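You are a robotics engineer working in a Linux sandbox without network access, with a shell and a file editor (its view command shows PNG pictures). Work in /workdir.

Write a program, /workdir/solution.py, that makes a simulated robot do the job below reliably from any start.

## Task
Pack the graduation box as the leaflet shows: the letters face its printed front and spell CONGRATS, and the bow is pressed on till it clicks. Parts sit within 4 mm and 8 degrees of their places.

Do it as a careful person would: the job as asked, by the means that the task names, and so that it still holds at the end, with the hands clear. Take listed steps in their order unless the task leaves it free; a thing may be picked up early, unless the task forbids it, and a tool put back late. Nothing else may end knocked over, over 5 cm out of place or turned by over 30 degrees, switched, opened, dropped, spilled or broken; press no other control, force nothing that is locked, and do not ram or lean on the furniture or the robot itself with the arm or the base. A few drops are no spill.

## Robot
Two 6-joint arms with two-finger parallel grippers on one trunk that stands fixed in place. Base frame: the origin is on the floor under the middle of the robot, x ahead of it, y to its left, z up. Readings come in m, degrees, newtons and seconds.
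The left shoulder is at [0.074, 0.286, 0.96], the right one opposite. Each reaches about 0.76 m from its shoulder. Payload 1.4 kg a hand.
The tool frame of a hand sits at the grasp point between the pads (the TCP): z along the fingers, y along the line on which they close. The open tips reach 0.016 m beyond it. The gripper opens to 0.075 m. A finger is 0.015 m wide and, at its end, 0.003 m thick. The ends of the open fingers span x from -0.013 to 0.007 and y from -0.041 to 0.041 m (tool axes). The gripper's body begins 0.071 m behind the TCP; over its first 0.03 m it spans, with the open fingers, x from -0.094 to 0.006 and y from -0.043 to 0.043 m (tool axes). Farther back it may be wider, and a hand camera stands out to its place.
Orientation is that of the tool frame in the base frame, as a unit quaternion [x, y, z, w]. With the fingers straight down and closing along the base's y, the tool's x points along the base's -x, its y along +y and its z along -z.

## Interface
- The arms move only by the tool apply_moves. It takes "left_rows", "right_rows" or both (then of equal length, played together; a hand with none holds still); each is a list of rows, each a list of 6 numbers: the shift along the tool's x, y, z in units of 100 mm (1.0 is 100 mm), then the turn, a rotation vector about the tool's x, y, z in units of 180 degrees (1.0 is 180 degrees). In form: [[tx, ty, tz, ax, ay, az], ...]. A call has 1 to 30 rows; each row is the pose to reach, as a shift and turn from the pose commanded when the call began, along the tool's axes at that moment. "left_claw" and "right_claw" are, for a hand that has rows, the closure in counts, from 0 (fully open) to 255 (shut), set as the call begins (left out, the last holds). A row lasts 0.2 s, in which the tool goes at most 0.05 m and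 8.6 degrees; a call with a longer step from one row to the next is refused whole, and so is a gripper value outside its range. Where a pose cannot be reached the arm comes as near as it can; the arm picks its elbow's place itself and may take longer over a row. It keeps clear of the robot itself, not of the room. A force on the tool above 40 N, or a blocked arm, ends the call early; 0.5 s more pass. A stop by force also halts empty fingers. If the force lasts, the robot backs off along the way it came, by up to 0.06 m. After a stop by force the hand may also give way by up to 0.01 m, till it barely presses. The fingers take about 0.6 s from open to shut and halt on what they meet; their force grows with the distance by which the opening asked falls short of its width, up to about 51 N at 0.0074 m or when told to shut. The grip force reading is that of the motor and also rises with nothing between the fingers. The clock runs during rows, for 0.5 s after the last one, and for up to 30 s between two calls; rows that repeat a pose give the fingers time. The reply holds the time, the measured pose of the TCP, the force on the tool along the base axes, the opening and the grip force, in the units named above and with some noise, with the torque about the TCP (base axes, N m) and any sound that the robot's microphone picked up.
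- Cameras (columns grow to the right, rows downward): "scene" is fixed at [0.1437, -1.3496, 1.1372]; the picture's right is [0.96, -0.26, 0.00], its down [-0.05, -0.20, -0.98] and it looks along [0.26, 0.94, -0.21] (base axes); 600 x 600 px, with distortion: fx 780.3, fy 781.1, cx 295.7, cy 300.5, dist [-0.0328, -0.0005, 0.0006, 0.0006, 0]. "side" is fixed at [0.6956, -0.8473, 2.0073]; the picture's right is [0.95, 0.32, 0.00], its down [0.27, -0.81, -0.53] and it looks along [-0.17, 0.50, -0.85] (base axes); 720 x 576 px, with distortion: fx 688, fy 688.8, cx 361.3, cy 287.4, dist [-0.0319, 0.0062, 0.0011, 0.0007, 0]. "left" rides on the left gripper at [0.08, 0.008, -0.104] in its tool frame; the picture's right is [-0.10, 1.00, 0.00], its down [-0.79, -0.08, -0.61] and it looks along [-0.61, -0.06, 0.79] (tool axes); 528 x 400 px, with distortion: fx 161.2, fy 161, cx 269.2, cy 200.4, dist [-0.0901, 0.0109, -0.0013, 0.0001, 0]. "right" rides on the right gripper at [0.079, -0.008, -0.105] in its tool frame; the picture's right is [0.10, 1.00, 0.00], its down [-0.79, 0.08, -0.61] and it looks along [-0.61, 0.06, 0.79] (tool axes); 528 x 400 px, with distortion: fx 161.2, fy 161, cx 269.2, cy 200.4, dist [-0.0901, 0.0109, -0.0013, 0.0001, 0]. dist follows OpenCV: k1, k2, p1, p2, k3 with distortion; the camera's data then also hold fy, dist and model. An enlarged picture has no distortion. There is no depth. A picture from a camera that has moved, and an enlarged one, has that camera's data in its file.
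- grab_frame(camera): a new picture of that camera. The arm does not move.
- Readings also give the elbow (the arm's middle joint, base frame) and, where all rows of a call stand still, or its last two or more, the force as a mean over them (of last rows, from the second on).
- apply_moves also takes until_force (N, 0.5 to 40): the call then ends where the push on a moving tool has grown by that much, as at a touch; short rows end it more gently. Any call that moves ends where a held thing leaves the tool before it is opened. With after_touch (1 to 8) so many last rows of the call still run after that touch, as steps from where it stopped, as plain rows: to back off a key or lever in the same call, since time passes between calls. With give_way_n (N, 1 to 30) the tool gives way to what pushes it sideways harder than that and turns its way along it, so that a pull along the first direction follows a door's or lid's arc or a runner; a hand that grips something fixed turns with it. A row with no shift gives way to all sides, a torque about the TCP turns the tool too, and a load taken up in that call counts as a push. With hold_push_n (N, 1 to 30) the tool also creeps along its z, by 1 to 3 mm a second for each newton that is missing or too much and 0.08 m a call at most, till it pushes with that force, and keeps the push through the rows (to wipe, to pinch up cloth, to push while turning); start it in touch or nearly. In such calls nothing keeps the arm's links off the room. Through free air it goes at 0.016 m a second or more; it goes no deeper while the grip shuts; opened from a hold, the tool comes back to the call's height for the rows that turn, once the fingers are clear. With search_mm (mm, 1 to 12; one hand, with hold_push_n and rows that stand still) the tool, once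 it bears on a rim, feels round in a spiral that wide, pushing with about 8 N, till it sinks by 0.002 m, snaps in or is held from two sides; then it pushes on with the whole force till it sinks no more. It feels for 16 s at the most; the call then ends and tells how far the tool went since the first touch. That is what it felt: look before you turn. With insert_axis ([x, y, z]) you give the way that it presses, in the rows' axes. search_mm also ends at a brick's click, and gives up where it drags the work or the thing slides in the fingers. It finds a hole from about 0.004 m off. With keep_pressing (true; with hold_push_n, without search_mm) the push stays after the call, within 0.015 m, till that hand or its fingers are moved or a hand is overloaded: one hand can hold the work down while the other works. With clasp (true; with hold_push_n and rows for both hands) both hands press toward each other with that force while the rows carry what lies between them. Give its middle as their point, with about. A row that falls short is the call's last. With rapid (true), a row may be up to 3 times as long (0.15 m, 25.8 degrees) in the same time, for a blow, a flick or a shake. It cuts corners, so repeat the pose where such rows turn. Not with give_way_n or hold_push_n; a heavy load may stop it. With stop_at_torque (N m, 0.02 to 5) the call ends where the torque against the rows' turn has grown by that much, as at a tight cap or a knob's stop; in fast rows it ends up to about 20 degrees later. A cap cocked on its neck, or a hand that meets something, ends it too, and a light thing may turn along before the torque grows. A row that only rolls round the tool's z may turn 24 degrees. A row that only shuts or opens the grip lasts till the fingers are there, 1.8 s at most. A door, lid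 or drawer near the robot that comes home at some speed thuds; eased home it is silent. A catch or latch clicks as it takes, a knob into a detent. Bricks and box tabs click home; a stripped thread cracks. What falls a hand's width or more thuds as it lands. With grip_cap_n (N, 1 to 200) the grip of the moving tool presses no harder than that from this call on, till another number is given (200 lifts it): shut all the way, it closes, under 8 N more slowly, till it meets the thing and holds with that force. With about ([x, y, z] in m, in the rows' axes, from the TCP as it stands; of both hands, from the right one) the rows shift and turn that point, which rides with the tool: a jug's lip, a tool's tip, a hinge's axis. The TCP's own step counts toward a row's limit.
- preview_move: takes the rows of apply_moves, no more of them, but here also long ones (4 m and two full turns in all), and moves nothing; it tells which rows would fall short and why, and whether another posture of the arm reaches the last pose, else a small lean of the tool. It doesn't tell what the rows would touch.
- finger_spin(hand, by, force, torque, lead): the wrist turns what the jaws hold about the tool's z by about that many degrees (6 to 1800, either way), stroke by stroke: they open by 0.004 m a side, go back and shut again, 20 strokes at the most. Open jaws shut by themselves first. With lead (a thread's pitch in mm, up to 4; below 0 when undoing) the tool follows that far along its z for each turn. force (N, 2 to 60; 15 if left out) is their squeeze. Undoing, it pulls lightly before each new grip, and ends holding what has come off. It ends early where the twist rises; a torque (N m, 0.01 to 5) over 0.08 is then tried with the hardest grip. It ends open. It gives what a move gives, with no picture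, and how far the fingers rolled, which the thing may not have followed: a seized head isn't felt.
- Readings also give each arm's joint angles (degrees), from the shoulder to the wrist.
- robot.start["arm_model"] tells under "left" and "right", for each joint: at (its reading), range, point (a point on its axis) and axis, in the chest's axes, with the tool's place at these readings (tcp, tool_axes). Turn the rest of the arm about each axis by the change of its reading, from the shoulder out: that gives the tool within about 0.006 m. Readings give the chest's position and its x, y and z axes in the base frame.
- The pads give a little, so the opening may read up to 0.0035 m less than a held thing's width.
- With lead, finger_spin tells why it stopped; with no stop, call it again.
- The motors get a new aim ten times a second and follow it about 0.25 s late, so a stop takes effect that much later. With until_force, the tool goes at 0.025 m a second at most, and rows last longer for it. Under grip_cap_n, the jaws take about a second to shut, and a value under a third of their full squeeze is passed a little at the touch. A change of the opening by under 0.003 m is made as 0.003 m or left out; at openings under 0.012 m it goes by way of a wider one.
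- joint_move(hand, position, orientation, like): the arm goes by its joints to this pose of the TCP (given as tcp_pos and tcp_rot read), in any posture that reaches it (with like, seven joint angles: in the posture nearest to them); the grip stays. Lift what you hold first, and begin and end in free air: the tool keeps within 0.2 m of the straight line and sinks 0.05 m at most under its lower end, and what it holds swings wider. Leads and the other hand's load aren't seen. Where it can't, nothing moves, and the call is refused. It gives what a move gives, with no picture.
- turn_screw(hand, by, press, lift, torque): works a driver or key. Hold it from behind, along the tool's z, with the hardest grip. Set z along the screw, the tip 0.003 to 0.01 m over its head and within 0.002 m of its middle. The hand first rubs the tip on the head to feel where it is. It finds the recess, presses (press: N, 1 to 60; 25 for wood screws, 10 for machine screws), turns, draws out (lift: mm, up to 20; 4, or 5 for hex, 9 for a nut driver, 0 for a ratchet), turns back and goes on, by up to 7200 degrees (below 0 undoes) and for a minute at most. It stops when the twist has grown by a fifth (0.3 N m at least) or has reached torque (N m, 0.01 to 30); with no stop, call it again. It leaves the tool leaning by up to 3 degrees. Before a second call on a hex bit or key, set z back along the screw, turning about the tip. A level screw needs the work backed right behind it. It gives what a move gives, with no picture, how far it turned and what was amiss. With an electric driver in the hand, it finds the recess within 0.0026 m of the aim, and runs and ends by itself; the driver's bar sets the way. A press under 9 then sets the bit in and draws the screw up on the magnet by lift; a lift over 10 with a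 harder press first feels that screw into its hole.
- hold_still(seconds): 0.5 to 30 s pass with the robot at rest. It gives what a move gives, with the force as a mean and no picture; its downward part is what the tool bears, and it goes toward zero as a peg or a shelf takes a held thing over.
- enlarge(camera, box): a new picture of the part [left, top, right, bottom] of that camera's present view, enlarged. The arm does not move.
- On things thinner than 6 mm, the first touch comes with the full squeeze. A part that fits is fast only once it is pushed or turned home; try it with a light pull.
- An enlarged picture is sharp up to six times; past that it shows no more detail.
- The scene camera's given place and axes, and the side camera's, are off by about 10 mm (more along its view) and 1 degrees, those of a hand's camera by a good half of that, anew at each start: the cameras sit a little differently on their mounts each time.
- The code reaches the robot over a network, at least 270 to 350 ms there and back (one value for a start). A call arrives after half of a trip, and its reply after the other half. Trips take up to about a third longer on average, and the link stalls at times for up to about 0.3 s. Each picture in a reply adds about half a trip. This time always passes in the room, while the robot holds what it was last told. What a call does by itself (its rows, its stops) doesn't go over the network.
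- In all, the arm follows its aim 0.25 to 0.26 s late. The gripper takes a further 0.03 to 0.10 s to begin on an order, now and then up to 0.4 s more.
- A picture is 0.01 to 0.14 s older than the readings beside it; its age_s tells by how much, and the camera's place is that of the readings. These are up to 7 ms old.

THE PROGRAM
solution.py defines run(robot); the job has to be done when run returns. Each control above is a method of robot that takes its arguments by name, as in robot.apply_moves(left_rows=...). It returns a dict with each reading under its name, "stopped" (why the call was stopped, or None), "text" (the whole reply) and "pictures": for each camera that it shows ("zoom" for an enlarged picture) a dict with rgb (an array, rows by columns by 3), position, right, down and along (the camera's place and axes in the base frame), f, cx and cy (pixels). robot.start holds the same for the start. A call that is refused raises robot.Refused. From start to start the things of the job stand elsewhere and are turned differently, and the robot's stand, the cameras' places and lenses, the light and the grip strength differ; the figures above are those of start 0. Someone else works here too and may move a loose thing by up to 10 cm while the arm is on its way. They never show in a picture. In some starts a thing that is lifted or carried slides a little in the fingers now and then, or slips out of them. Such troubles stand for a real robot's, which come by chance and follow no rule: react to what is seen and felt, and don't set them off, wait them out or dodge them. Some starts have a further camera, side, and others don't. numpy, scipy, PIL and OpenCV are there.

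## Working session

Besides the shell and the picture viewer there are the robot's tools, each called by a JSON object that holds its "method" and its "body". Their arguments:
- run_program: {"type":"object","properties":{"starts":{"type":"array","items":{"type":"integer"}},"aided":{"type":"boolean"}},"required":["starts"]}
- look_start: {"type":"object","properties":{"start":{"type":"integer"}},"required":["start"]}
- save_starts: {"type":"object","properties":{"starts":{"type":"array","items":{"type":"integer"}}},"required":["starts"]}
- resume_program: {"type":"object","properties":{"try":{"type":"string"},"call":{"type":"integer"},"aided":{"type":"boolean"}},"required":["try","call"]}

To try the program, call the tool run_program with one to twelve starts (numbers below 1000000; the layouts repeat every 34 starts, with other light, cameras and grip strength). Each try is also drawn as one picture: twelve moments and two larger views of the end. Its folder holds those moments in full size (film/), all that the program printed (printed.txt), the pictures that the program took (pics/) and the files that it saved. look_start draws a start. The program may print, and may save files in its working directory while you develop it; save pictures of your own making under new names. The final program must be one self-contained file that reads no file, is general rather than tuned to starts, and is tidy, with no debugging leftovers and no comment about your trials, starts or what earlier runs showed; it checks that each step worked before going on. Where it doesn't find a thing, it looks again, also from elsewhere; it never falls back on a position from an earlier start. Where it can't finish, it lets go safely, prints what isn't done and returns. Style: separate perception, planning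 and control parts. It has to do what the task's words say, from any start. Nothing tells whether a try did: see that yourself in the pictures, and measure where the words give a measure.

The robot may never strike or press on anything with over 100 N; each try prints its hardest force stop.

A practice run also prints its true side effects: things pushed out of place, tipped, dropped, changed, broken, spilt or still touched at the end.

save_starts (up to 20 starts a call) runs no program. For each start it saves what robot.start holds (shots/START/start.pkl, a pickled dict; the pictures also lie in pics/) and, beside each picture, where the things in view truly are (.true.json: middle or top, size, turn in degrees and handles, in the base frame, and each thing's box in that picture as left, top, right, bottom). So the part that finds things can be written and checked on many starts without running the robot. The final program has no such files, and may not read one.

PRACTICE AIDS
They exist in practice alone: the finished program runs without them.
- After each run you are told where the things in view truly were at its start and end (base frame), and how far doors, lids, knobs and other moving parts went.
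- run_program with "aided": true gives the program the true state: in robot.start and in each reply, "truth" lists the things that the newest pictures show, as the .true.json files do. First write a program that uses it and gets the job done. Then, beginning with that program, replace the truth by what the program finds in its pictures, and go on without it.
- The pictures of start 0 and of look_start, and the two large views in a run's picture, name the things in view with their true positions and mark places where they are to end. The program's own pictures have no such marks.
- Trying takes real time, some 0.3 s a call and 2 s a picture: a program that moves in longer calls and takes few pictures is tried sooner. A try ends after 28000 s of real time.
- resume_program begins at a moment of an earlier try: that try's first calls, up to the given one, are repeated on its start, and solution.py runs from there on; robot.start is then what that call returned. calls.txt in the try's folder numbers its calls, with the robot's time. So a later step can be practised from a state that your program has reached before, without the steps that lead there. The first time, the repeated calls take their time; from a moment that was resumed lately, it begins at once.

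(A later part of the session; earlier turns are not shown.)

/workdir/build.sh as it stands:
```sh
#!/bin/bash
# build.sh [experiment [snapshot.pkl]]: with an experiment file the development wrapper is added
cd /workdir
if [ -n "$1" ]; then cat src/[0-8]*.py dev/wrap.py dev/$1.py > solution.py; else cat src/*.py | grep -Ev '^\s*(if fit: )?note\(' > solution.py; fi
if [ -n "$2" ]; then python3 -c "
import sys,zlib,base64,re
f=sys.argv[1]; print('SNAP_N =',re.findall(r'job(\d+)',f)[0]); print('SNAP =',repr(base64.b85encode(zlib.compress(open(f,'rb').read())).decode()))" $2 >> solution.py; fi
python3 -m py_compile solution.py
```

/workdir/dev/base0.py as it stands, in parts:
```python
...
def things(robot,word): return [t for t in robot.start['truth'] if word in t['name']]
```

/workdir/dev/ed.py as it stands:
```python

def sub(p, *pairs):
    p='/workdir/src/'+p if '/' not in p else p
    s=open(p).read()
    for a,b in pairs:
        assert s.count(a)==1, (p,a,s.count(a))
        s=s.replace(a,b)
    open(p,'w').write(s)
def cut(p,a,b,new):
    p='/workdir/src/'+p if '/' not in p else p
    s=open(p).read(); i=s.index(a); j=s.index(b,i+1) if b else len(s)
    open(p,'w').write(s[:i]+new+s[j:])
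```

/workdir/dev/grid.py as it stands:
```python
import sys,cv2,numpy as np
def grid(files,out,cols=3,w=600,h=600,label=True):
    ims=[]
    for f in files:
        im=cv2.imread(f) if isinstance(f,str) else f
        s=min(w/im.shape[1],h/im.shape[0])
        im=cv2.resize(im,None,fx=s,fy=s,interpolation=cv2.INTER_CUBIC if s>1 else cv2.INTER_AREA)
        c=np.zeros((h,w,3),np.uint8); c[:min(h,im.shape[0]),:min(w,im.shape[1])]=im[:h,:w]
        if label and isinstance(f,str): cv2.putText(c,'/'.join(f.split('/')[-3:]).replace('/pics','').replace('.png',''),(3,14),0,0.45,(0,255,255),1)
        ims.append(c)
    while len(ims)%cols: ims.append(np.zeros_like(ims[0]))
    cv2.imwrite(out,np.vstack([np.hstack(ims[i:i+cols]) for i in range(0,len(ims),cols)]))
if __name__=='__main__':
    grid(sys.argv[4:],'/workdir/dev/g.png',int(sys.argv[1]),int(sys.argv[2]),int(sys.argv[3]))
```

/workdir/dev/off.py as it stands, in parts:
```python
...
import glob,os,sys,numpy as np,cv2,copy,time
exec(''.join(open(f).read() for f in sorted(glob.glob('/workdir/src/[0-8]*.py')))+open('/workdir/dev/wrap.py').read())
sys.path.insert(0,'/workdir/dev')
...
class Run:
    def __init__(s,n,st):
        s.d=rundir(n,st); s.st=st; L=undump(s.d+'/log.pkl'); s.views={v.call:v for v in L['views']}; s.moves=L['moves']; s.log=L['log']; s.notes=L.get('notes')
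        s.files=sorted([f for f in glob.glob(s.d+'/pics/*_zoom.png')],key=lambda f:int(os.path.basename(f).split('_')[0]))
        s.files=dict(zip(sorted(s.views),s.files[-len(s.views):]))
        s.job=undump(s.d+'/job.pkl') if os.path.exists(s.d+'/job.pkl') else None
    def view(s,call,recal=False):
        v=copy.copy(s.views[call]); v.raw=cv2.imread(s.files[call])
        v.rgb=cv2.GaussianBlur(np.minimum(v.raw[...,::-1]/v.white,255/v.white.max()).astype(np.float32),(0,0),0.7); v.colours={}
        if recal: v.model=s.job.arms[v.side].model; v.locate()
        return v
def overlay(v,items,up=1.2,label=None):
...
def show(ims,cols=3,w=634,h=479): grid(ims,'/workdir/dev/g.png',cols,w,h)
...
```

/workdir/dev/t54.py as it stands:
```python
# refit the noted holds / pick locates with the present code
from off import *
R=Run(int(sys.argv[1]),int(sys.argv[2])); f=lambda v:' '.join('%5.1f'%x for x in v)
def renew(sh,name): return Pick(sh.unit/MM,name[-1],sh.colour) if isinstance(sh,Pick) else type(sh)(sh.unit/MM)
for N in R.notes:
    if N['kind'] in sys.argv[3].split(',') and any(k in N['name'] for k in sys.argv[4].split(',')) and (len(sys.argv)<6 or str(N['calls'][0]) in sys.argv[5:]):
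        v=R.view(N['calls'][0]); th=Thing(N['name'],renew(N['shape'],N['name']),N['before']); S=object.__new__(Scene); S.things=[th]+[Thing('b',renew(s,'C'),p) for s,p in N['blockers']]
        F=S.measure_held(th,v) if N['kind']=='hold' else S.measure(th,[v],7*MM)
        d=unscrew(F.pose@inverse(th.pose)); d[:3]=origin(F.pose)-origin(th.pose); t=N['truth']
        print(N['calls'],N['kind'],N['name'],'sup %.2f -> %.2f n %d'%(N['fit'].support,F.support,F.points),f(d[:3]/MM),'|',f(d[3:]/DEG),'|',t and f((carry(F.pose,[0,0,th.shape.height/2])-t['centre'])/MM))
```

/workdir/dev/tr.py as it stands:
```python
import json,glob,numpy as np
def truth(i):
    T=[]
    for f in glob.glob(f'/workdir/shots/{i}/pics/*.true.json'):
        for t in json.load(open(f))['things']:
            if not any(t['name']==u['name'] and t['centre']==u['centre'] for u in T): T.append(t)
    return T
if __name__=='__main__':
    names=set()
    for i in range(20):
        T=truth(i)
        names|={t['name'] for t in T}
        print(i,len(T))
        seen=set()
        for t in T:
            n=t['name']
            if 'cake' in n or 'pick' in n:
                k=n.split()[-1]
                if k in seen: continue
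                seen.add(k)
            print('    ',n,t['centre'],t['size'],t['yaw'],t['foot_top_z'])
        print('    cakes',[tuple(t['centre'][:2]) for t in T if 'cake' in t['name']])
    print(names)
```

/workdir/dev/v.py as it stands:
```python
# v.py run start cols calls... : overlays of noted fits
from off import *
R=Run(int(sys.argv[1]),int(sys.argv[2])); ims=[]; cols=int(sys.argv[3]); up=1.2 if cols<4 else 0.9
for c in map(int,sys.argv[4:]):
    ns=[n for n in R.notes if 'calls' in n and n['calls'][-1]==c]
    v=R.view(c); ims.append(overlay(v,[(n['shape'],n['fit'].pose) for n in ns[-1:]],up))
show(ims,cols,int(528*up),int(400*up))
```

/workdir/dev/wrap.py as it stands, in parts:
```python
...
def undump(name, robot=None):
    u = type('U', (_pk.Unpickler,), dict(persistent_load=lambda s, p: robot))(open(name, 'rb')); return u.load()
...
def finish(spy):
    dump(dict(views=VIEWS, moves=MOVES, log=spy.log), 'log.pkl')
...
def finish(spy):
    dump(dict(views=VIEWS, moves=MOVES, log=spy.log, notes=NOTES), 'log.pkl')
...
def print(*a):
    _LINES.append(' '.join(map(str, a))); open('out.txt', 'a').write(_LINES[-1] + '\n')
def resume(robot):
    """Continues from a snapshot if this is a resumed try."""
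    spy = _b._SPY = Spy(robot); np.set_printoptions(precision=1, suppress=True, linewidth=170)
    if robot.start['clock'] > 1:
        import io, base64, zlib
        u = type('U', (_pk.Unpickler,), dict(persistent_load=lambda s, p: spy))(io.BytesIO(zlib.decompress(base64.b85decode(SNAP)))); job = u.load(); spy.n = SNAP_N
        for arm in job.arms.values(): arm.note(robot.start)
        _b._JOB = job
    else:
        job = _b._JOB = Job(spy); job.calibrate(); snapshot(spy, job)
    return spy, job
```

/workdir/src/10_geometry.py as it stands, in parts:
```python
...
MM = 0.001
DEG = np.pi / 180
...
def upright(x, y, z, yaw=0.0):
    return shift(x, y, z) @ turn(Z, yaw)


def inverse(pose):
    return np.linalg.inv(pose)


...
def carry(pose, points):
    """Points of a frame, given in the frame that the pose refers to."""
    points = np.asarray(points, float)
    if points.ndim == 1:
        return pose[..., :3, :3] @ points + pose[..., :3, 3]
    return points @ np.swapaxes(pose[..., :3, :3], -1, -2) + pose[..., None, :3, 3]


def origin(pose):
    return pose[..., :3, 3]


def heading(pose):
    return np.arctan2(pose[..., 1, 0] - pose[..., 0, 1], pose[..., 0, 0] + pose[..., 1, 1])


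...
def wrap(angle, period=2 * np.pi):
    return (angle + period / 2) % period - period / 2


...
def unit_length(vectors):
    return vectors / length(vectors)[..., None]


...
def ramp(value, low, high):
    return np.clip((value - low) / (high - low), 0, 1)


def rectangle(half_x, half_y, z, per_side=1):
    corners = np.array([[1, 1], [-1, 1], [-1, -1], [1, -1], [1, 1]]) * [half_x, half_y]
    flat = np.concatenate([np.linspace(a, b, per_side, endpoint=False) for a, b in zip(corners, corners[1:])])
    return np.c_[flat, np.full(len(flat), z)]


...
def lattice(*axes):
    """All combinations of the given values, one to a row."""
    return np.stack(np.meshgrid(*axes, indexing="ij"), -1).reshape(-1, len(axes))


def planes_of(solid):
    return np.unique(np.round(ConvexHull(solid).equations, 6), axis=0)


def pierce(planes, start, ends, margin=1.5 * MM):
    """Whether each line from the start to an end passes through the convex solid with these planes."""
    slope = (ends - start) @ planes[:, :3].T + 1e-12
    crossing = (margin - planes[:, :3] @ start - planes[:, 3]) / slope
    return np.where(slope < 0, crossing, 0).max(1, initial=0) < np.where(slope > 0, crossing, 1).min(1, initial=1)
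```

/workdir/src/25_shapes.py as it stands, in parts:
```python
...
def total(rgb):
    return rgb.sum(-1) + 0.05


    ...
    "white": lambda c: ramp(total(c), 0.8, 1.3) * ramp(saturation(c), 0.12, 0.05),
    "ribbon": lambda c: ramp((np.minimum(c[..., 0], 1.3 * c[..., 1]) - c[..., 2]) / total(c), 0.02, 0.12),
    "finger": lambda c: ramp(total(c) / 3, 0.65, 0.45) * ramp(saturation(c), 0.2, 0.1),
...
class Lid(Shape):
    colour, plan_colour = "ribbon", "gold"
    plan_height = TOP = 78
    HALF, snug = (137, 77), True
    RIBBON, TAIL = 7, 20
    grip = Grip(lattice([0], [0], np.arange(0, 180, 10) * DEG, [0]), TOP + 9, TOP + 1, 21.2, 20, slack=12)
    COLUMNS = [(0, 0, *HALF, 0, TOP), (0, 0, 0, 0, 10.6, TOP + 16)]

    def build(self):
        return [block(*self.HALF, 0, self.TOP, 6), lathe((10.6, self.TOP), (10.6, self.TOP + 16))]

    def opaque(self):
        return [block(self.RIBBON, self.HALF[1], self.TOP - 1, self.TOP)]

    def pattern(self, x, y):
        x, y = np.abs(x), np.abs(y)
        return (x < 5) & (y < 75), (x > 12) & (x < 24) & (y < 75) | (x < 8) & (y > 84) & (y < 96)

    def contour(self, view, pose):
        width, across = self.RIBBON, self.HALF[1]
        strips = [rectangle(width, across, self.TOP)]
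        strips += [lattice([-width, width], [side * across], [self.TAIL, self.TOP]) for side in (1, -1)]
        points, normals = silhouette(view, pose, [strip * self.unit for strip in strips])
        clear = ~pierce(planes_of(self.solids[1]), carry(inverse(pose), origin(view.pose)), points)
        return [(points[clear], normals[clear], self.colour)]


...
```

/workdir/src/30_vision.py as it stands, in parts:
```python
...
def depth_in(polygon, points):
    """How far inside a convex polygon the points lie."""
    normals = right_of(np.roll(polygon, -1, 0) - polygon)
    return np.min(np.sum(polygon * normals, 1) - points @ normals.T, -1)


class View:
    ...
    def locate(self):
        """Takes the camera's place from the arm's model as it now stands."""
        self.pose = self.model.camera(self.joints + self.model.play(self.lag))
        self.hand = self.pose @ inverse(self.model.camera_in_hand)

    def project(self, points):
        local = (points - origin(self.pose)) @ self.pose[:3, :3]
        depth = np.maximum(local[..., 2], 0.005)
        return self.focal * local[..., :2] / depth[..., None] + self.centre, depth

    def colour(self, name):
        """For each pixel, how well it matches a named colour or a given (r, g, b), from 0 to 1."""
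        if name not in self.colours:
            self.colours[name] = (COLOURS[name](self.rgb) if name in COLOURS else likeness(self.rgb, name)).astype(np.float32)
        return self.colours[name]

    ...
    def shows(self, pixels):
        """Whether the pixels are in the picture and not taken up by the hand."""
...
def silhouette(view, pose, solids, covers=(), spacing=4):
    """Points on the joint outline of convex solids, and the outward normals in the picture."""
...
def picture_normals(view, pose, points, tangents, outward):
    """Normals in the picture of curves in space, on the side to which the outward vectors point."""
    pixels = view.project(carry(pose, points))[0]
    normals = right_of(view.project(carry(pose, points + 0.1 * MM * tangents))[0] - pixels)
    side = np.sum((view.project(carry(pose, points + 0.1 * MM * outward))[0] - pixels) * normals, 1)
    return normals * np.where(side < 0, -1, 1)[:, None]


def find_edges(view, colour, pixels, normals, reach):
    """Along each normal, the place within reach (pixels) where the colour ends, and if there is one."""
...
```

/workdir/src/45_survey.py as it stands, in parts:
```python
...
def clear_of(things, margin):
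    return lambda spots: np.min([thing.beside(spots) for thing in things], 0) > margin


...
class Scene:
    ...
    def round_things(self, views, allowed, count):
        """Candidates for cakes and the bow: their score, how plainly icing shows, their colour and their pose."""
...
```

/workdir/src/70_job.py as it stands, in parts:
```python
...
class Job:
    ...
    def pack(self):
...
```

```bash
cd /workdir && head -12 runs/032_start46/out.txt | cut -c1-330; grep -A7 -m1 "== lid" runs/032_start46/out.txt; grep -E "hold" runs/032_start46/out.txt | python3 -c "
import sys,re
for l in sys.stdin:
    d=list(map(float,l.split(' d ')[1].replace('|',' ').split()[:6])); s=float(l.split('sup ')[1][:4])
    if max(map(abs,d[:3]))>2.5 or max(map(abs,d[3:]))>5 or s<.6: print(l.rstrip())"; cd dev; python3 v.py 32 46 3 589 592 593
cat > t56.py <<'E'
# redo the survey offline from a run's views
from off import *
def survey_views(R):
    calls=[c for c in sorted(R.views)]; L={e[0]:e for e in R.log}; an=[e[0] for e in R.log if e[1]=='joint_move'][:2]
    cs=[c for a in an for c in [c for c in calls if c>a][:5]]
    vs=[R.view(c) for c in cs]
    for v in vs: v.locate()
    return vs,[t for t in L[cs[-1]][3]['truth'] if 'box' in t['name']][0]
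if __name__=='__main__':
    R=Run(int(sys.argv[1]),int(sys.argv[2])); vs,t=survey_views(R); sc=t['size'][1]/.278 if t['size'][1]>.2 else t['size'][0]/.278
    S=object.__new__(Scene)
    try: S.__init__(vs,upright(*t['centre'][:2],t['foot_top_z'][0],t['yaw']*DEG),sc,[0,0,.96])
    except Trouble as e: print(e)
    for th in S.things: print(th.name,origin(th.pose),heading(th.pose)/DEG)
    clear=clear_of(S.things[:5],.012)
    for e in S.round_things(vs,lambda s:clear(s)&(depth_in(S.outline,s)>.01),30): print('%.2f %.2f'%e[:2],e[2],origin(e[3]))
E
python3 t56.py 32 0
```

```text
== insert right tilt 28 cost 2.3
[87] locate  insert     sup 0.99 n 316 d   2.3   1.1   1.2 |  -0.1  -0.3   0.9 | truth   2.2   3.1   2.1 yaw 89.9
[89] locate  insert     sup 0.99 n 276 d  -1.6  -0.2  -2.1 |  -0.2  -0.3  -0.1 | truth   0.6   2.9   0.0 yaw 89.9
[91] down    insert     err   1.7   0.0   1.4 |  -0.0  -0.2  -0.0 gap 46.9 grip 0.0 F   0.2   0.2   1.1 J3 73
[93] locate  insert     sup 0.96 n 262 d  -0.9  -0.7  -0.6 |  -0.2  -0.3  -0.0 | truth  -0.3   2.2  -0.6 yaw 89.9
[94] gripped insert     err   2.2   1.6   1.8 |   0.2  -0.3   0.3 gap 11.2 grip 21.4 F  -0.8   1.0   0.1 J3 73
  [95] STOPPED stopped in row 7 (right hand): the held thing left the tool; the commanded pose is now the measured one ['stopped in row 7 (right hand): the held thing left the tool; the commanded pose is now the measured one']
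[95] LOST insert
[98] again   insert     sup 1.00 n 290 d  -0.4  -0.7   1.7 |  -0.1  -0.2   1.5 | truth   0.5   2.3   2.6 yaw 89.5
== insert right tilt 28 cost 2.3
[100] locate  insert     sup 1.00 n 301 d   1.2  -0.2  -1.1 |  -0.1  -0.2   0.0 | truth   1.7   2.1   1.6 yaw 89.5
[102] locate  insert     sup 0.98 n 279 d  -1.3   0.2  -1.8 |  -0.2  -0.3   0.0 | truth   0.4   2.3  -0.2 yaw 89.6
== lid left tilt 28 cost 1.9
[589] locate  lid        sup 0.49 n 131 d  -2.8   3.9   4.6 |  -0.2  -0.0   1.6
[589] LOST lid
[591] again   lid        sup 0.67 n  81 d  -2.7   4.0   3.9 |   0.1  -0.2   1.7
== lid left tilt 28 cost 2.0
[593] locate  lid        sup 0.48 n 130 d   0.2  -0.5   0.7 |  -0.2  -0.1  -0.2
[593] LOST lid
[595] again   lid        sup 0.67 n  78 d  -3.5   4.3   5.4 |   0.1  -0.2   1.7
[179] hold    chocolate  sup 0.71 n 140 d  -2.0   3.6   0.1 |   6.8   4.4  -9.2 | truth  -0.7   1.5   2.1 yaw 21.1
[245] hold    red velvet sup 0.51 n 191 d   1.8  -0.8   2.4 |  -1.0  -5.2  -0.5 | truth   0.5   3.3   3.2 yaw 21.7
[270] hold    lemon cake sup 0.57 n 127 d   0.5  -0.0  -0.1 |  -0.7  -0.2  -0.4 | truth   1.2   4.0  -0.8 yaw 21.5
[343] hold    lemon cake sup 0.56 n 133 d  -0.7  -0.6  -0.6 |  -0.3   2.0  -1.6 | truth   0.4   2.5  -1.0 yaw 20.2
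[347] hold    lemon cake sup 0.57 n 132 d  -0.2  -1.1   0.9 |  -1.0   0.9   0.1 | truth   0.9   1.8  -1.5 yaw 19.1
[372] hold    chocolate  sup 0.57 n 151 d   0.1   0.4  -0.8 |  -0.5   0.6   0.4 | truth   2.0   4.9  -1.9 yaw 22.1
[376] hold    chocolate  sup 0.44 n 151 d   0.1   0.2   0.1 |   0.4  -0.1  -0.0 | truth   2.2   5.0  -1.5 yaw 21.8Traceback (most recent call last):
  File "/workdir/dev/v.py", line 6, in <module>
    v=R.view(c); ims.append(overlay(v,[(n['shape'],n['fit'].pose) for n in ns[-1:]],up))
  File "/workdir/dev/off.py", line 16, in view
    v=copy.copy(s.views[call]); v.raw=cv2.imread(s.files[call])
                ~~~~~~~^^^^^^
KeyError: 592
Traceback (most recent call last):
  File "/workdir/dev/t56.py", line 10, in <module>
    R=Run(int(sys.argv[1]),int(sys.argv[2])); vs,t=survey_views(R); sc=t['size'][1]/.278 if t['size'][1]>.2 else t['size'][0]/.278
  File "/workdir/dev/off.py", line 11, in __init__
    s.d=rundir(n,st); s.st=st; L=undump(s.d+'/log.pkl'); s.views={v.call:v for v in L['views']}; s.moves=L['moves']; s.log=L['log']; s.notes=L.get('notes')
                                 ~~~~~~^^^^^^^^^^^^^^^^
  File "<string>", line 2007, in undump
FileNotFoundError: [Errno 2] No such file or directory: '/workdir/runs/032_start0/log.pkl'
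```

View /workdir/dev/g.png

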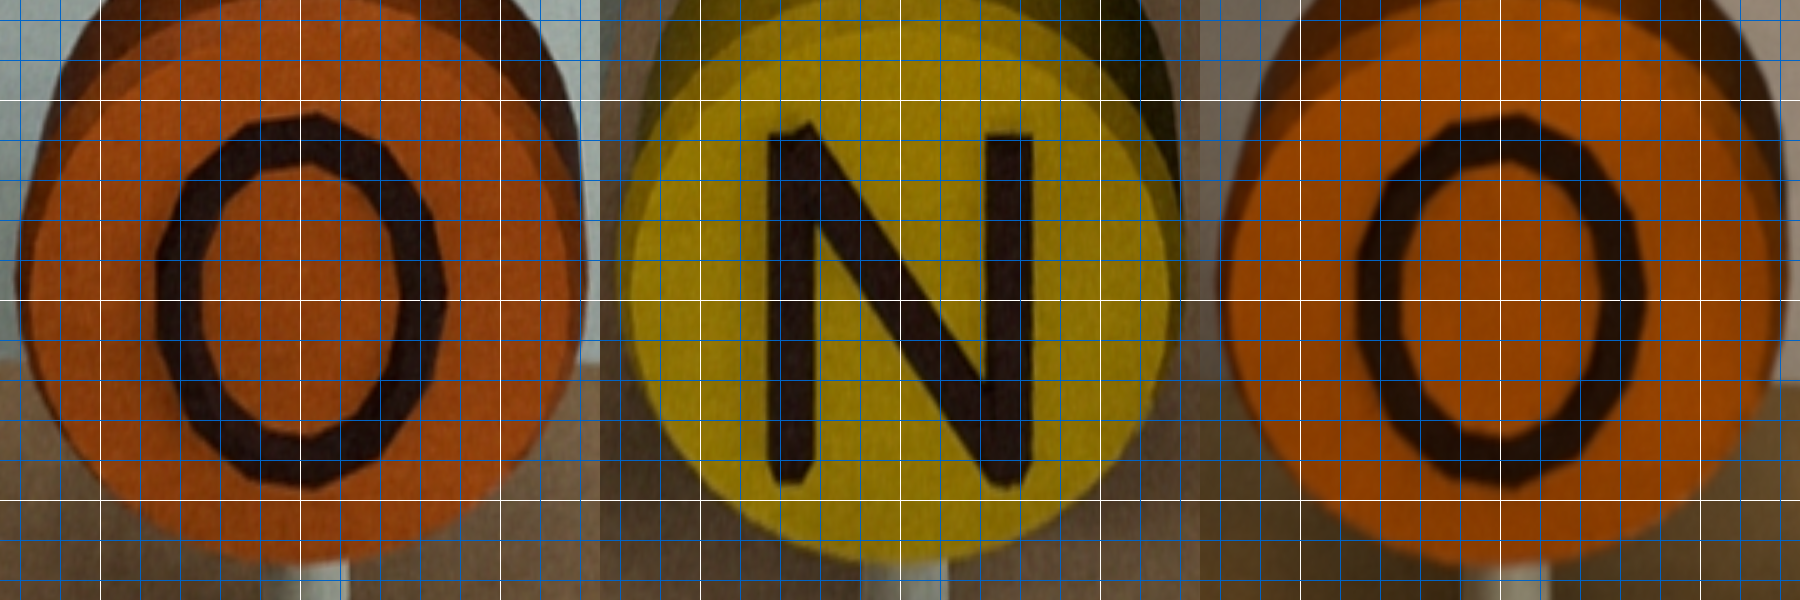

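```bash
cd /workdir && cat > dev/x7.py <<'E'
def run(robot):
    import traceback
    try: spy, job = resume(robot); job.pack()
    except Trouble as e: _b.print('TROUBLE', e)
    except Exception as e: print(traceback.format_exc()); _b.print('CRASH', repr(e)[:100])
    finally: finish(_b._SPY)
E
cd dev; cat > t57.py <<'E'
from off import *
R=Run(int(sys.argv[1]),int(sys.argv[2])); ims=[]
for c in map(int,sys.argv[4:]):
    N=[n for n in R.notes if 'calls' in n and c in n['calls']][-1]; v=R.view(c)
    ims+=[overlay(v,[(N['shape'],N['fit'].pose)],1.2),cv2.resize(v.raw,None,fx=1.2,fy=1.2),cv2.cvtColor((v.colour(sys.argv[3]).clip(0,1)*255).astype(np.uint8),cv2.COLOR_GRAY2BGR)]
show(ims)
E
python3 t57.py 32 46 ribbon 589 591
```

```text
(no output)
```

View /workdir/dev/g.png

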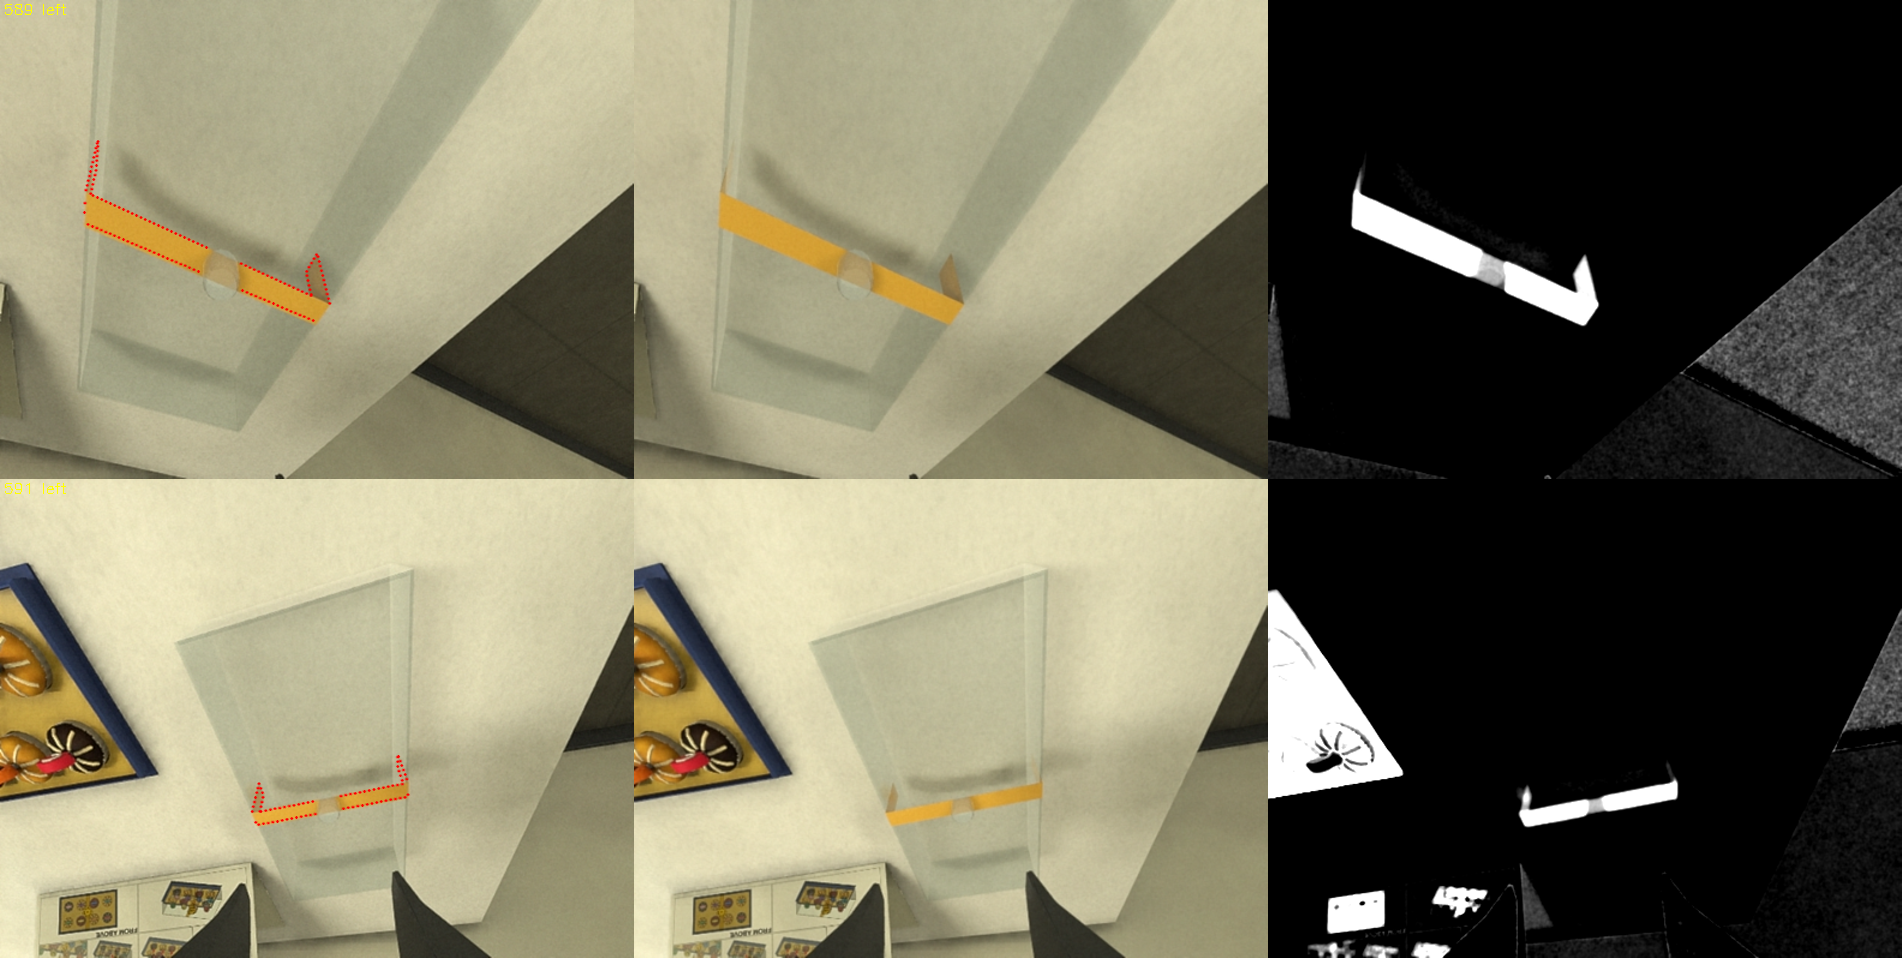

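```bash
cd /workdir/dev; cat > t58.py <<'E'
from off import *
from t56 import survey_views
R=Run(32,46); L={e[0]:e for e in R.log}; print([len(L[c][3]['truth']) for c in (589,591)], set(t['name'] for e in R.log for t in e[3].get('truth',[])))
for n,st in ((32,46),(31,12),(31,2),(30,2)):
    R=Run(n,st); job=undump(sorted(glob.glob(R.d+'/job*.pkl'),key=os.path.getmtime)[0]); lid=job.scene.lid; u=lid.shape.unit
    vs=[R.view(c) for c in R.views if c<85 and R.views[c].side=='left' or (n==32 and c in(589,591))]
    for v in vs: v.locate()
    vs=[v for v in vs if v.shows(v.project(carry(lid.pose,rectangle(.007,.08,.078)))[0]).all()]
    p=np.r_[origin(lid.pose)[:2],heading(lid.pose),7,77,78]
    for reach in (8,5,3,2,2):
        def pts(p):
            w,a,top=p[3:]; ys=np.r_[np.linspace(-.9,-.3,10),np.linspace(.3,.9,10)]*a
            P=np.r_[lattice([-w,w],ys,[top]),lattice(np.array([-.6,-.3,0,.3,.6])*w,[-a,a],[top])]*u
            O=np.r_[lattice([-1,1],0*ys,[0]),lattice([0]*5,[-1,1],[0])]
            return P,O,upright(p[0],p[1],job.scene.table,p[2])
        P,O,T=pts(p); M=[]
        for v in vs:
            N=picture_normals(v,T,P,np.cross(O,[0,0,1]),O); px,d=v.project(carry(T,P)); v.colours['g']=ramp((v.rgb[...,0]-v.rgb[...,2])/total(v.rgb),.15,.3).astype(np.float32); e,ok=find_edges(v,'g',px,N,max(2.5,reach*MM*v.focal/d.mean())); M.append((v,N,e,ok))
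        def res(q):
            P,O,T=pts(q[:6]); s=q[6:].reshape(-1,3)
            return np.concatenate([(np.sum((e-v.project(carry(T,P)+k*MM)[0])*N,1)/.4)[ok] for (v,N,e,ok),k in zip(M,s)]+[s.ravel()/.7])
        r=least_squares(res,np.r_[p,np.zeros(3*len(vs))],loss='soft_l1',x_scale=np.r_[MM,MM,.01,np.ones(3+3*len(vs))]); p=r.x[:6]
    print(n,st,len(vs),p,np.sqrt(np.mean(r.fun**2)))
E
python3 t58.py
```

```text
[16, 16] {'lemon bite cake', 'graduation gift box', 'green letter pick', 'blue letter pick', 'chocolate bite cake', 'card insert', 'red letter pick', 'yellow letter pick', 'red velvet bite cake', 'orange letter pick', 'teal letter pick'}
32 46 4 [ 0.553  0.239  3.117  8.064 78.422 78.316] 0.4068021162372582
31 12 2 [ 0.549  0.237  3.122  7.949 78.498 77.652] 0.6623681777755794
31 2 1 [   1.738    0.339    1.407   40.256  419.219 -978.405] 0.9282133746598168
30 2 1 [    3.957     0.274     1.406   111.149  1169.766 -3303.274] 0.8673583910957781
```

```bash
cd /workdir/dev && python3 - <<'E'
from ed import *
sub('25_shapes.py',('''    HALF, snug = (137, 77), True
    RIBBON, TAIL = 7, 20
''','''    HALF, snug = (138, 78.4), True
    RIBBON, TAIL = 8, 20
'''),('''"ribbon": lambda c: ramp((np.minimum(c[..., 0], 1.3 * c[..., 1]) - c[..., 2]) / total(c), 0.02, 0.12),''','''"ribbon": lambda c: 6 * (np.minimum(c[..., 0], 1.3 * c[..., 1]) - c[..., 2]).clip(0) / total(c),'''),
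('''        width, across = self.RIBBON, self.HALF[1]
        strips = [rectangle(width, across, self.TOP)]
        strips += [lattice([-width, width], [side * across], [self.TAIL, self.TOP]) for side in (1, -1)]
        points, normals = silhouette(view, pose, [strip * self.unit for strip in strips])
        clear = ~pierce(planes_of(self.solids[1]), carry(inverse(pose), origin(view.pose)), points)
''','''        width, across, camera = self.RIBBON, self.HALF[1], carry(inverse(pose), origin(view.pose))
        tails = [lattice([-width, width], [side * across], [self.TAIL, self.TOP]) * self.unit for side in (1, -1)]
        tails = [tail for tail in tails if abs(unit_length(camera - tail.mean(0))[1]) > 0.25]
        points, normals = silhouette(view, pose, [rectangle(width, across, self.TOP) * self.unit] + tails)
        clear = ~pierce(planes_of(self.solids[1]), camera, points)
'''))
sub('/workdir/dev/wrap.py',("        _b._JOB = job\n","        _b._JOB = job\n        for t in job.scene.things: t.shape.__init__(t.shape.unit / MM, *([t.name[-1], t.shape.colour] if isinstance(t.shape, Pick) else []))\n"))
E
python3 t54.py 32 46 locate,again lid 589 591; ls ../runs/032_start46/job5*; cd ..; ./build.sh x7 $(ls runs/032_start46/job5*|tail -1); tail -40 runs/032_start46/calls.txt | head -8 | cut -c1-100
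```

```text
[589] locate lid sup 0.49 -> 0.97 n 115   0.2   5.0   0.8 |  -0.2  -0.1   1.5 | None
[591] again lid sup 0.67 -> 0.94 n 69   0.0   3.6  -0.1 |   0.1  -0.0   1.7 | None
../runs/032_start46/job509.pkl
../runs/032_start46/job534.pkl
../runs/032_start46/job559.pkl
../runs/032_start46/job584.pkl
580 1073.2 s apply_moves
581 1073.5 s enlarge
582 1075.1 s apply_moves
583 1077.6 s apply_moves
584 1077.9 s enlarge
585 1081.5 s apply_moves
586 1086.0 s apply_moves
587 1087.0 s joint_move
```

{"method": "resume_program", "body": {"try": "032_start46", "call": 584, "aided": true}}

```text
start 46: the program ran to its end; ended at 1255 s after 83 calls; force stops 0; side effects: grad lid is still touched; picture: runs/033_start46/film.png
truly, at the start (base frame, m): graduation gift box middle [0.423, -0.09, 0.752], turned -93.0 degrees; card insert middle [0.598, -0.406, 0.757], turned -8.0 degrees; chocolate bite cake middle [0.313, 0.147, 0.76], turned -104.0 degrees; lemon bite cake middle [0.283, 0.466, 0.76], turned 104.0 degrees; red velvet bite cake middle [0.226, -0.186, 0.76], turned 102.0 degrees; lemon bite cake middle [0.288, 0.065, 0.76], turned 174.0 degrees; lemon bite cake middle [0.242, 0.283, 0.76], turned 19.0 degrees; red velvet bite cake middle [0.276, 0.354, 0.76], turned -10.0 degrees; lemon bite cake middle [0.559, -0.056, 0.76], turned 84.0 degrees; chocolate bite cake middle [0.386, 0.393, 0.76], turned 8.0 degrees; red letter pick middle [0.266, -0.42, 0.772], turned -118.0 degrees; orange letter pick middle [0.289, -0.491, 0.772], turned -118.0 degrees; yellow letter pick middle [0.314, -0.329, 0.772], turned -118.0 degrees; green letter pick middle [0.338, -0.4, 0.772], turned -118.0 degrees; teal letter pick middle [0.242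, -0.466, 0.772], turned -118.0 degrees; blue letter pick middle [0.362, -0.354, 0.772], turned -118.0 degrees
truly, at the end (base frame, m): graduation gift box middle [0.423, -0.09, 0.752], turned -93.0 degrees; card insert middle [0.423, -0.089, 0.761], turned 86.0 degrees; chocolate bite cake middle [0.382, -0.18, 0.764], turned -130.0 degrees; lemon bite cake middle [0.394, 0.005, 0.764], turned 15.0 degrees; red velvet bite cake middle [0.454, -0.123, 0.764], turned 64.0 degrees; lemon bite cake middle [0.458, -0.061, 0.764], turned 154.0 degrees; lemon bite cake middle [0.386, -0.118, 0.764], turned 82.0 degrees; red velvet bite cake middle [0.39, -0.056, 0.764], turned -102.0 degrees; lemon bite cake middle [0.449, -0.184, 0.764], turned 95.0 degrees; chocolate bite cake middle [0.461, 0.0, 0.764], turned -67.0 degrees; red letter pick middle [0.46, 0.001, 0.791], turned -93.0 degrees; orange letter pick middle [0.457, -0.063, 0.791], turned -93.0 degrees; yellow letter pick middle [0.453, -0.122, 0.791], turned -93.0 degrees; green letter pick middle [0.449, -0.185, 0.791], turned -93.0 degrees; teal letter pick middle [0.393, 0.004, 0.791], turned -93.0 degrees; blue letter pick middle [0.391, -0.055, 0.791], turned -94.0 degrees
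[655] lost box; TROUBLE the box was not found again
```

```bash
cd /workdir; cat runs/033*/out.txt | cut -c1-200
```

```text
== red velvet cake left tilt 20 cost 1.6
[589] locate  red velvet sup 0.78 n 170 d   1.3  -3.3   1.1 |  -0.1  -0.3  -1.4 | truth   2.6   3.0   1.2 yaw 22.2
[591] locate  red velvet sup 0.71 n 208 d  -1.8  -0.6  -2.2 |   0.1   0.1  -0.4 | truth   0.9   2.4  -1.0 yaw 21.9
[593] down    red velvet err  -0.3   1.6  -0.9 |   0.2  -0.2   0.2 gap 62.4 grip 0.1 F  -0.7   0.2   2.3 J3 81
[595] locate  red velvet sup 0.60 n 203 d  -0.0  -0.3  -0.2 |  -0.1   0.3  -0.2 | truth   0.9   2.2  -1.2 yaw 21.7
[596] gripped red velvet err  -0.6   1.0  -2.0 |   0.1  -0.2   0.6 gap 38.6 grip 3.3 F   0.3   1.3   0.6 J3 81
[600] hold    red velvet sup 0.78 n 147 d   1.1  -0.5  -0.4 |   0.7  -0.3   0.3 | truth   2.7   2.4  -1.0 yaw 22.2
[601] locate  box        sup 0.94 n 198 d  -0.0   0.0   0.3 |   0.0   0.0  -0.1 | truth   0.7   2.9   0.7 yaw 88.9
[601] miss    red velvet max 4.1 z  79.0  79.0
[602] hover   red velvet err  -1.1   0.8  -1.1 |   0.0   0.4  -0.1 gap 38.6 grip 2.9 F   0.5  -0.1   1.0 J3 80
[604] hold    red velvet sup 0.76 n 100 d   0.0  -0.3  -0.0 |  -0.1  -0.2  -0.8 | truth   2.0   1.9  -1.4 yaw 21.0
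[605] locate  box        sup 0.96 n 186 d  -0.9   0.2  -1.1 |   0.1   0.0  -0.0 | truth  -0.3   3.1  -0.4 yaw 88.9
[605] miss    red velvet max 1.2 z  -0.4  -0.4
[606] seated  red velvet err  -1.7   1.1  -0.3 |   0.0   0.3  -0.0 gap 38.6 grip 3.4 F  -1.1   0.9   2.7 J3 82
[608] hold    red velvet sup 0.63 n 135 d   1.1   0.4  -0.7 |   1.6  -0.5   1.3 | truth   3.0   2.0  -1.9 yaw 22.2
[611] locate  red velvet sup 0.68 n 203 d  -0.8  -1.1  -0.3 |  -0.1   0.2  -2.5 | truth   1.8   2.4  -1.6 yaw 21.8
[611] result  red velvet  -1.5  -0.0  -0.3 yaw 13.9 True
== pick A right tilt 4 cost 1.3
[616] locate  pick A     sup 0.92 n  65 d   3.0   6.8   2.9 |   0.0   0.1   6.5 | truth   1.3   2.5   1.7 yaw 89.3
[618] locate  pick A     sup 1.00 n 121 d  -0.6   1.6  -1.0 |  -0.0  -0.1   0.2 | truth   0.7   4.1   0.7 yaw 89.5
[620] down    pick A     err  -0.3  -0.6  -0.5 |  -0.1  -0.0  -0.1 gap 44.9 grip 0.1 F   0.0   0.3   0.9 J3 84
[622] locate  pick A     sup 0.97 n 152 d  -0.6  -0.2  -0.6 |   0.1   0.1  -0.1 | truth   0.2   3.8   0.1 yaw 89.3
[623] gripped pick A     err   0.6   0.0  -0.1 |  -0.1  -0.1   0.3 gap 28.1 grip 7.6 F   0.9  -0.5   0.5 J3 85
[627] hold    pick A     sup 1.00 n 122 d   0.2  -0.2  -1.0 |  -0.5   1.2  -0.2 | truth   2.4   3.5  -0.1 yaw 88.7
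[628] locate  red velvet sup 0.62 n 248 d  -0.3   1.1   1.9 |  -0.0  -0.1   0.3 | truth   1.4   3.5   0.3 yaw 22.1
[628] miss    pick A     max 1.6 z  16.6  16.6
[629] hover   pick A     err  -0.4  -0.3   1.2 |   0.1   0.2  -0.3 gap 28.1 grip 6.6 F   2.6   2.0   0.1 J3 84
[631] hold    pick A     sup 0.92 n 120 d   0.2   0.1  -0.4 |   0.3   0.3  -0.0 | truth   1.8   4.1  -0.6 yaw 89.7
[632] locate  red velvet sup 0.56 n 264 d  -0.1   1.1  -0.3 |   0.2  -0.1   0.3 | truth   1.3   4.6   0.0 yaw 22.3
[632] miss    pick A     max 0.8 z   0.9   0.9
[633] seated  pick A     err   0.1  -0.8   1.2 |   0.2   0.0  -0.0 gap 28.1 grip 7.1 F  -0.3   0.1   0.1 J3 87
[635] hold    pick A     sup 1.00 n  85 d  -0.1  -0.2   0.8 |  -0.3  -0.9  -0.0 | truth   1.6   4.0  -0.4 yaw 89.8
[638] locate  pick A     sup 1.00 n 121 d   0.2  -0.6   0.7 |  -0.0  -0.1   0.3 | truth   1.1   3.1   0.5 yaw -90.0
[638] result  pick A       1.6   0.9   0.7 yaw 0.1 True
== lid left tilt 28 cost 1.9
[643] locate  lid        sup 0.98 n 114 d   0.6   4.9   0.9 |  -0.3  -0.1   1.5
[645] locate  lid        sup 0.96 n 100 d  -1.8  -0.4   0.4 |  -0.1  -0.1  -0.1
[647] down    lid        err  -1.0   0.5   1.1 |   0.0   0.2   0.0 gap 43.6 grip 0.2 F  -0.4   0.3   2.1 J3 80
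[649] locate  lid        sup 0.95 n 100 d  -0.4   0.6   0.1 |  -0.1  -0.1  -0.3
[650] gripped lid        err  -0.3  -0.1   0.8 |   0.0   0.3  -0.1 gap 21.5 grip 16.0 F  -0.2   0.3   0.0 J3 80
[654] hold    lid        sup 0.81 n 105 d   0.4  -0.4   0.5 |  -0.6   0.2  -0.3
[655] locate  box        sup 0.49 n 223 d   2.3  -0.1   3.0 |   0.0  -0.0  -0.0 | truth   2.1   3.0   2.6 yaw 88.9
[655] LOST box
[659] again   box        sup 0.49 n 113 d  10.1   5.1   0.2 |   0.0  -0.0  -1.1 | truth   2.1   3.1   1.2 yaw 88.9
[659] again   box        sup 0.18 n 142 d  10.2  -0.7   0.1 |   0.0   0.0  -1.1 | truth  56.2 -68.7   1.0 yaw -1.1
[659] again   box        sup 0.15 n 104 d   9.4  -3.2   0.1 |   0.0   0.0  -1.0 | truth   4.4  36.8   1.0 yaw 89.0
[659] again   box        sup 0.11 n 105 d  -7.5  -3.1  -1.2 |  -0.0   0.0  -0.9 | truth -141.5  12.9  -0.3 yaw 89.1
[659] again   box        sup 0.02 n 130 d   6.4 -13.0  -0.1 |  -0.0  -0.0   0.5 | truth  -4.6 -57.0   0.8 yaw -89.5
[659] again   box        sup 0.32 n 117 d  -6.0   0.4  -0.0 |   0.0   0.0  -1.2 | truth -146.0 -37.6   0.9 yaw 88.8
[661] again   box        sup 0.27 n 233 d  10.1   5.1  -1.7 |   0.4   0.2  -0.8 | truth   2.1   3.0  -0.7 yaw 89.2
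[661] again   box        sup 0.33 n 260 d  11.6   4.3  -6.9 |  -0.0  -0.1  -0.9 | truth  57.6 -60.7  -6.0 yaw -0.9
[661] again   box        sup 0.07 n 216 d   9.5  -3.6   0.1 |   0.0   0.0  -1.0 | truth   4.5  36.4   1.0 yaw 89.0
[661] again   box        sup 0.35 n 266 d  -7.3  -4.3   6.7 |   0.1  -0.2  -1.3 | truth -144.4  14.7   7.6 yaw 88.7
[661] again   box        sup 0.32 n 117 d  -6.0   0.4  -0.0 |   0.0   0.0  -1.2 | truth -146.0 -37.6   0.9 yaw 88.8
[661] again   box        sup 0.03 n 199 d   5.9 -12.5  -0.1 |  -0.0   0.0   1.2 | truth  -5.1 -56.5   0.8 yaw -88.8
[663] again   box        sup 0.27 n 233 d  10.1   5.1  -1.7 |   0.4   0.2  -0.8 | truth   2.1   3.0  -0.7 yaw 89.2
[663] again   box        sup 0.33 n 260 d  11.6   4.3  -6.9 |  -0.0  -0.1  -0.9 | truth  57.6 -60.7  -6.0 yaw -0.9
[663] again   box        sup 0.03 n 199 d   5.9 -12.5  -0.1 |  -0.0   0.0   1.2 | truth  -5.1 -56.5   0.8 yaw -88.8
[663] again   box        sup 0.07 n 216 d   9.5  -3.6   0.1 |   0.0   0.0  -1.0 | truth   4.5  36.4   1.0 yaw 89.0
[663] again   box        sup 0.03 n 234 d   8.1  -6.2   1.3 |   0.0   0.0  -1.0 | truth  -5.9 -92.2   2.2 yaw 89.0
[663] again   box        sup 0.35 n 266 d  -7.3  -4.3   6.7 |   0.1  -0.2  -1.3 | truth -144.4  14.7   7.6 yaw 88.7
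[665] again   box        sup 0.24 n 200 d  10.2   9.7  -0.4 |   0.1  -0.1  -1.0 | truth   2.2   4.7   0.5 yaw 89.0
[665] again   box        sup 0.34 n 200 d  10.2  14.6   4.2 |   0.0   0.2   1.9 | truth  56.2 -56.4   5.1 yaw -1.1
[665] again   box        sup 0.13 n 226 d  -7.7   0.5   2.1 |   0.0  -0.1  -0.9 | truth -141.7  40.5   3.1 yaw 89.1
[665] again   box        sup 0.20 n 290 d   8.4 -10.3  -0.2 |   0.1   0.3  -0.8 | truth  -2.5 -57.4   0.8 yaw 89.2
[665] again   box        sup 0.08 n 224 d   9.4  -0.5   0.1 |   0.0   0.0  -1.0 | truth   4.4  36.5   1.0 yaw 89.0
[665] again   box        sup 0.06 n 252 d   9.4  -2.8  -1.1 |   0.1   0.1  -0.9 | truth  -4.6 -91.8  -0.1 yaw 89.1
[667] again   box        sup 0.19 n 206 d  10.2   6.9  -0.1 |  -0.0  -0.1  -1.1 | truth   2.2   4.9   0.8 yaw 88.9
[667] again   box        sup 0.10 n 273 d   0.7   8.0   0.8 |   0.0   0.1  -1.1 | truth  46.7 -57.0   1.7 yaw -1.1
[667] again   box        sup 0.35 n 266 d  -7.3  -4.3   6.7 |   0.1  -0.2  -1.3 | truth -144.4  14.7   7.6 yaw 88.7
[667] again   box        sup 0.07 n 249 d   8.2 -15.1  -0.6 |   0.0  -0.0  -0.4 | truth  -2.8 -59.1   0.3 yaw 89.6
[667] again   box        sup 0.05 n 241 d   9.5  -0.7   0.0 |   0.0   0.0  -1.2 | truth   4.5  39.3   1.0 yaw 88.8
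[667] again   box        sup 0.02 n 210 d   9.6  -1.7  -1.0 |   0.0   0.0  -0.2 | truth  -4.4 -87.7  -0.0 yaw 89.8
```

```bash
cd /workdir/dev; python3 t57.py 33 46 ribbon 654 && cp g.png g1.png && python3 t57.py 33 46 navy 655 && python3 -c "
import cv2,numpy as np
cv2.imwrite('g.png',np.vstack([cv2.imread('g1.png'),cv2.imread('g.png')]))"
```

```text
(no output)
```

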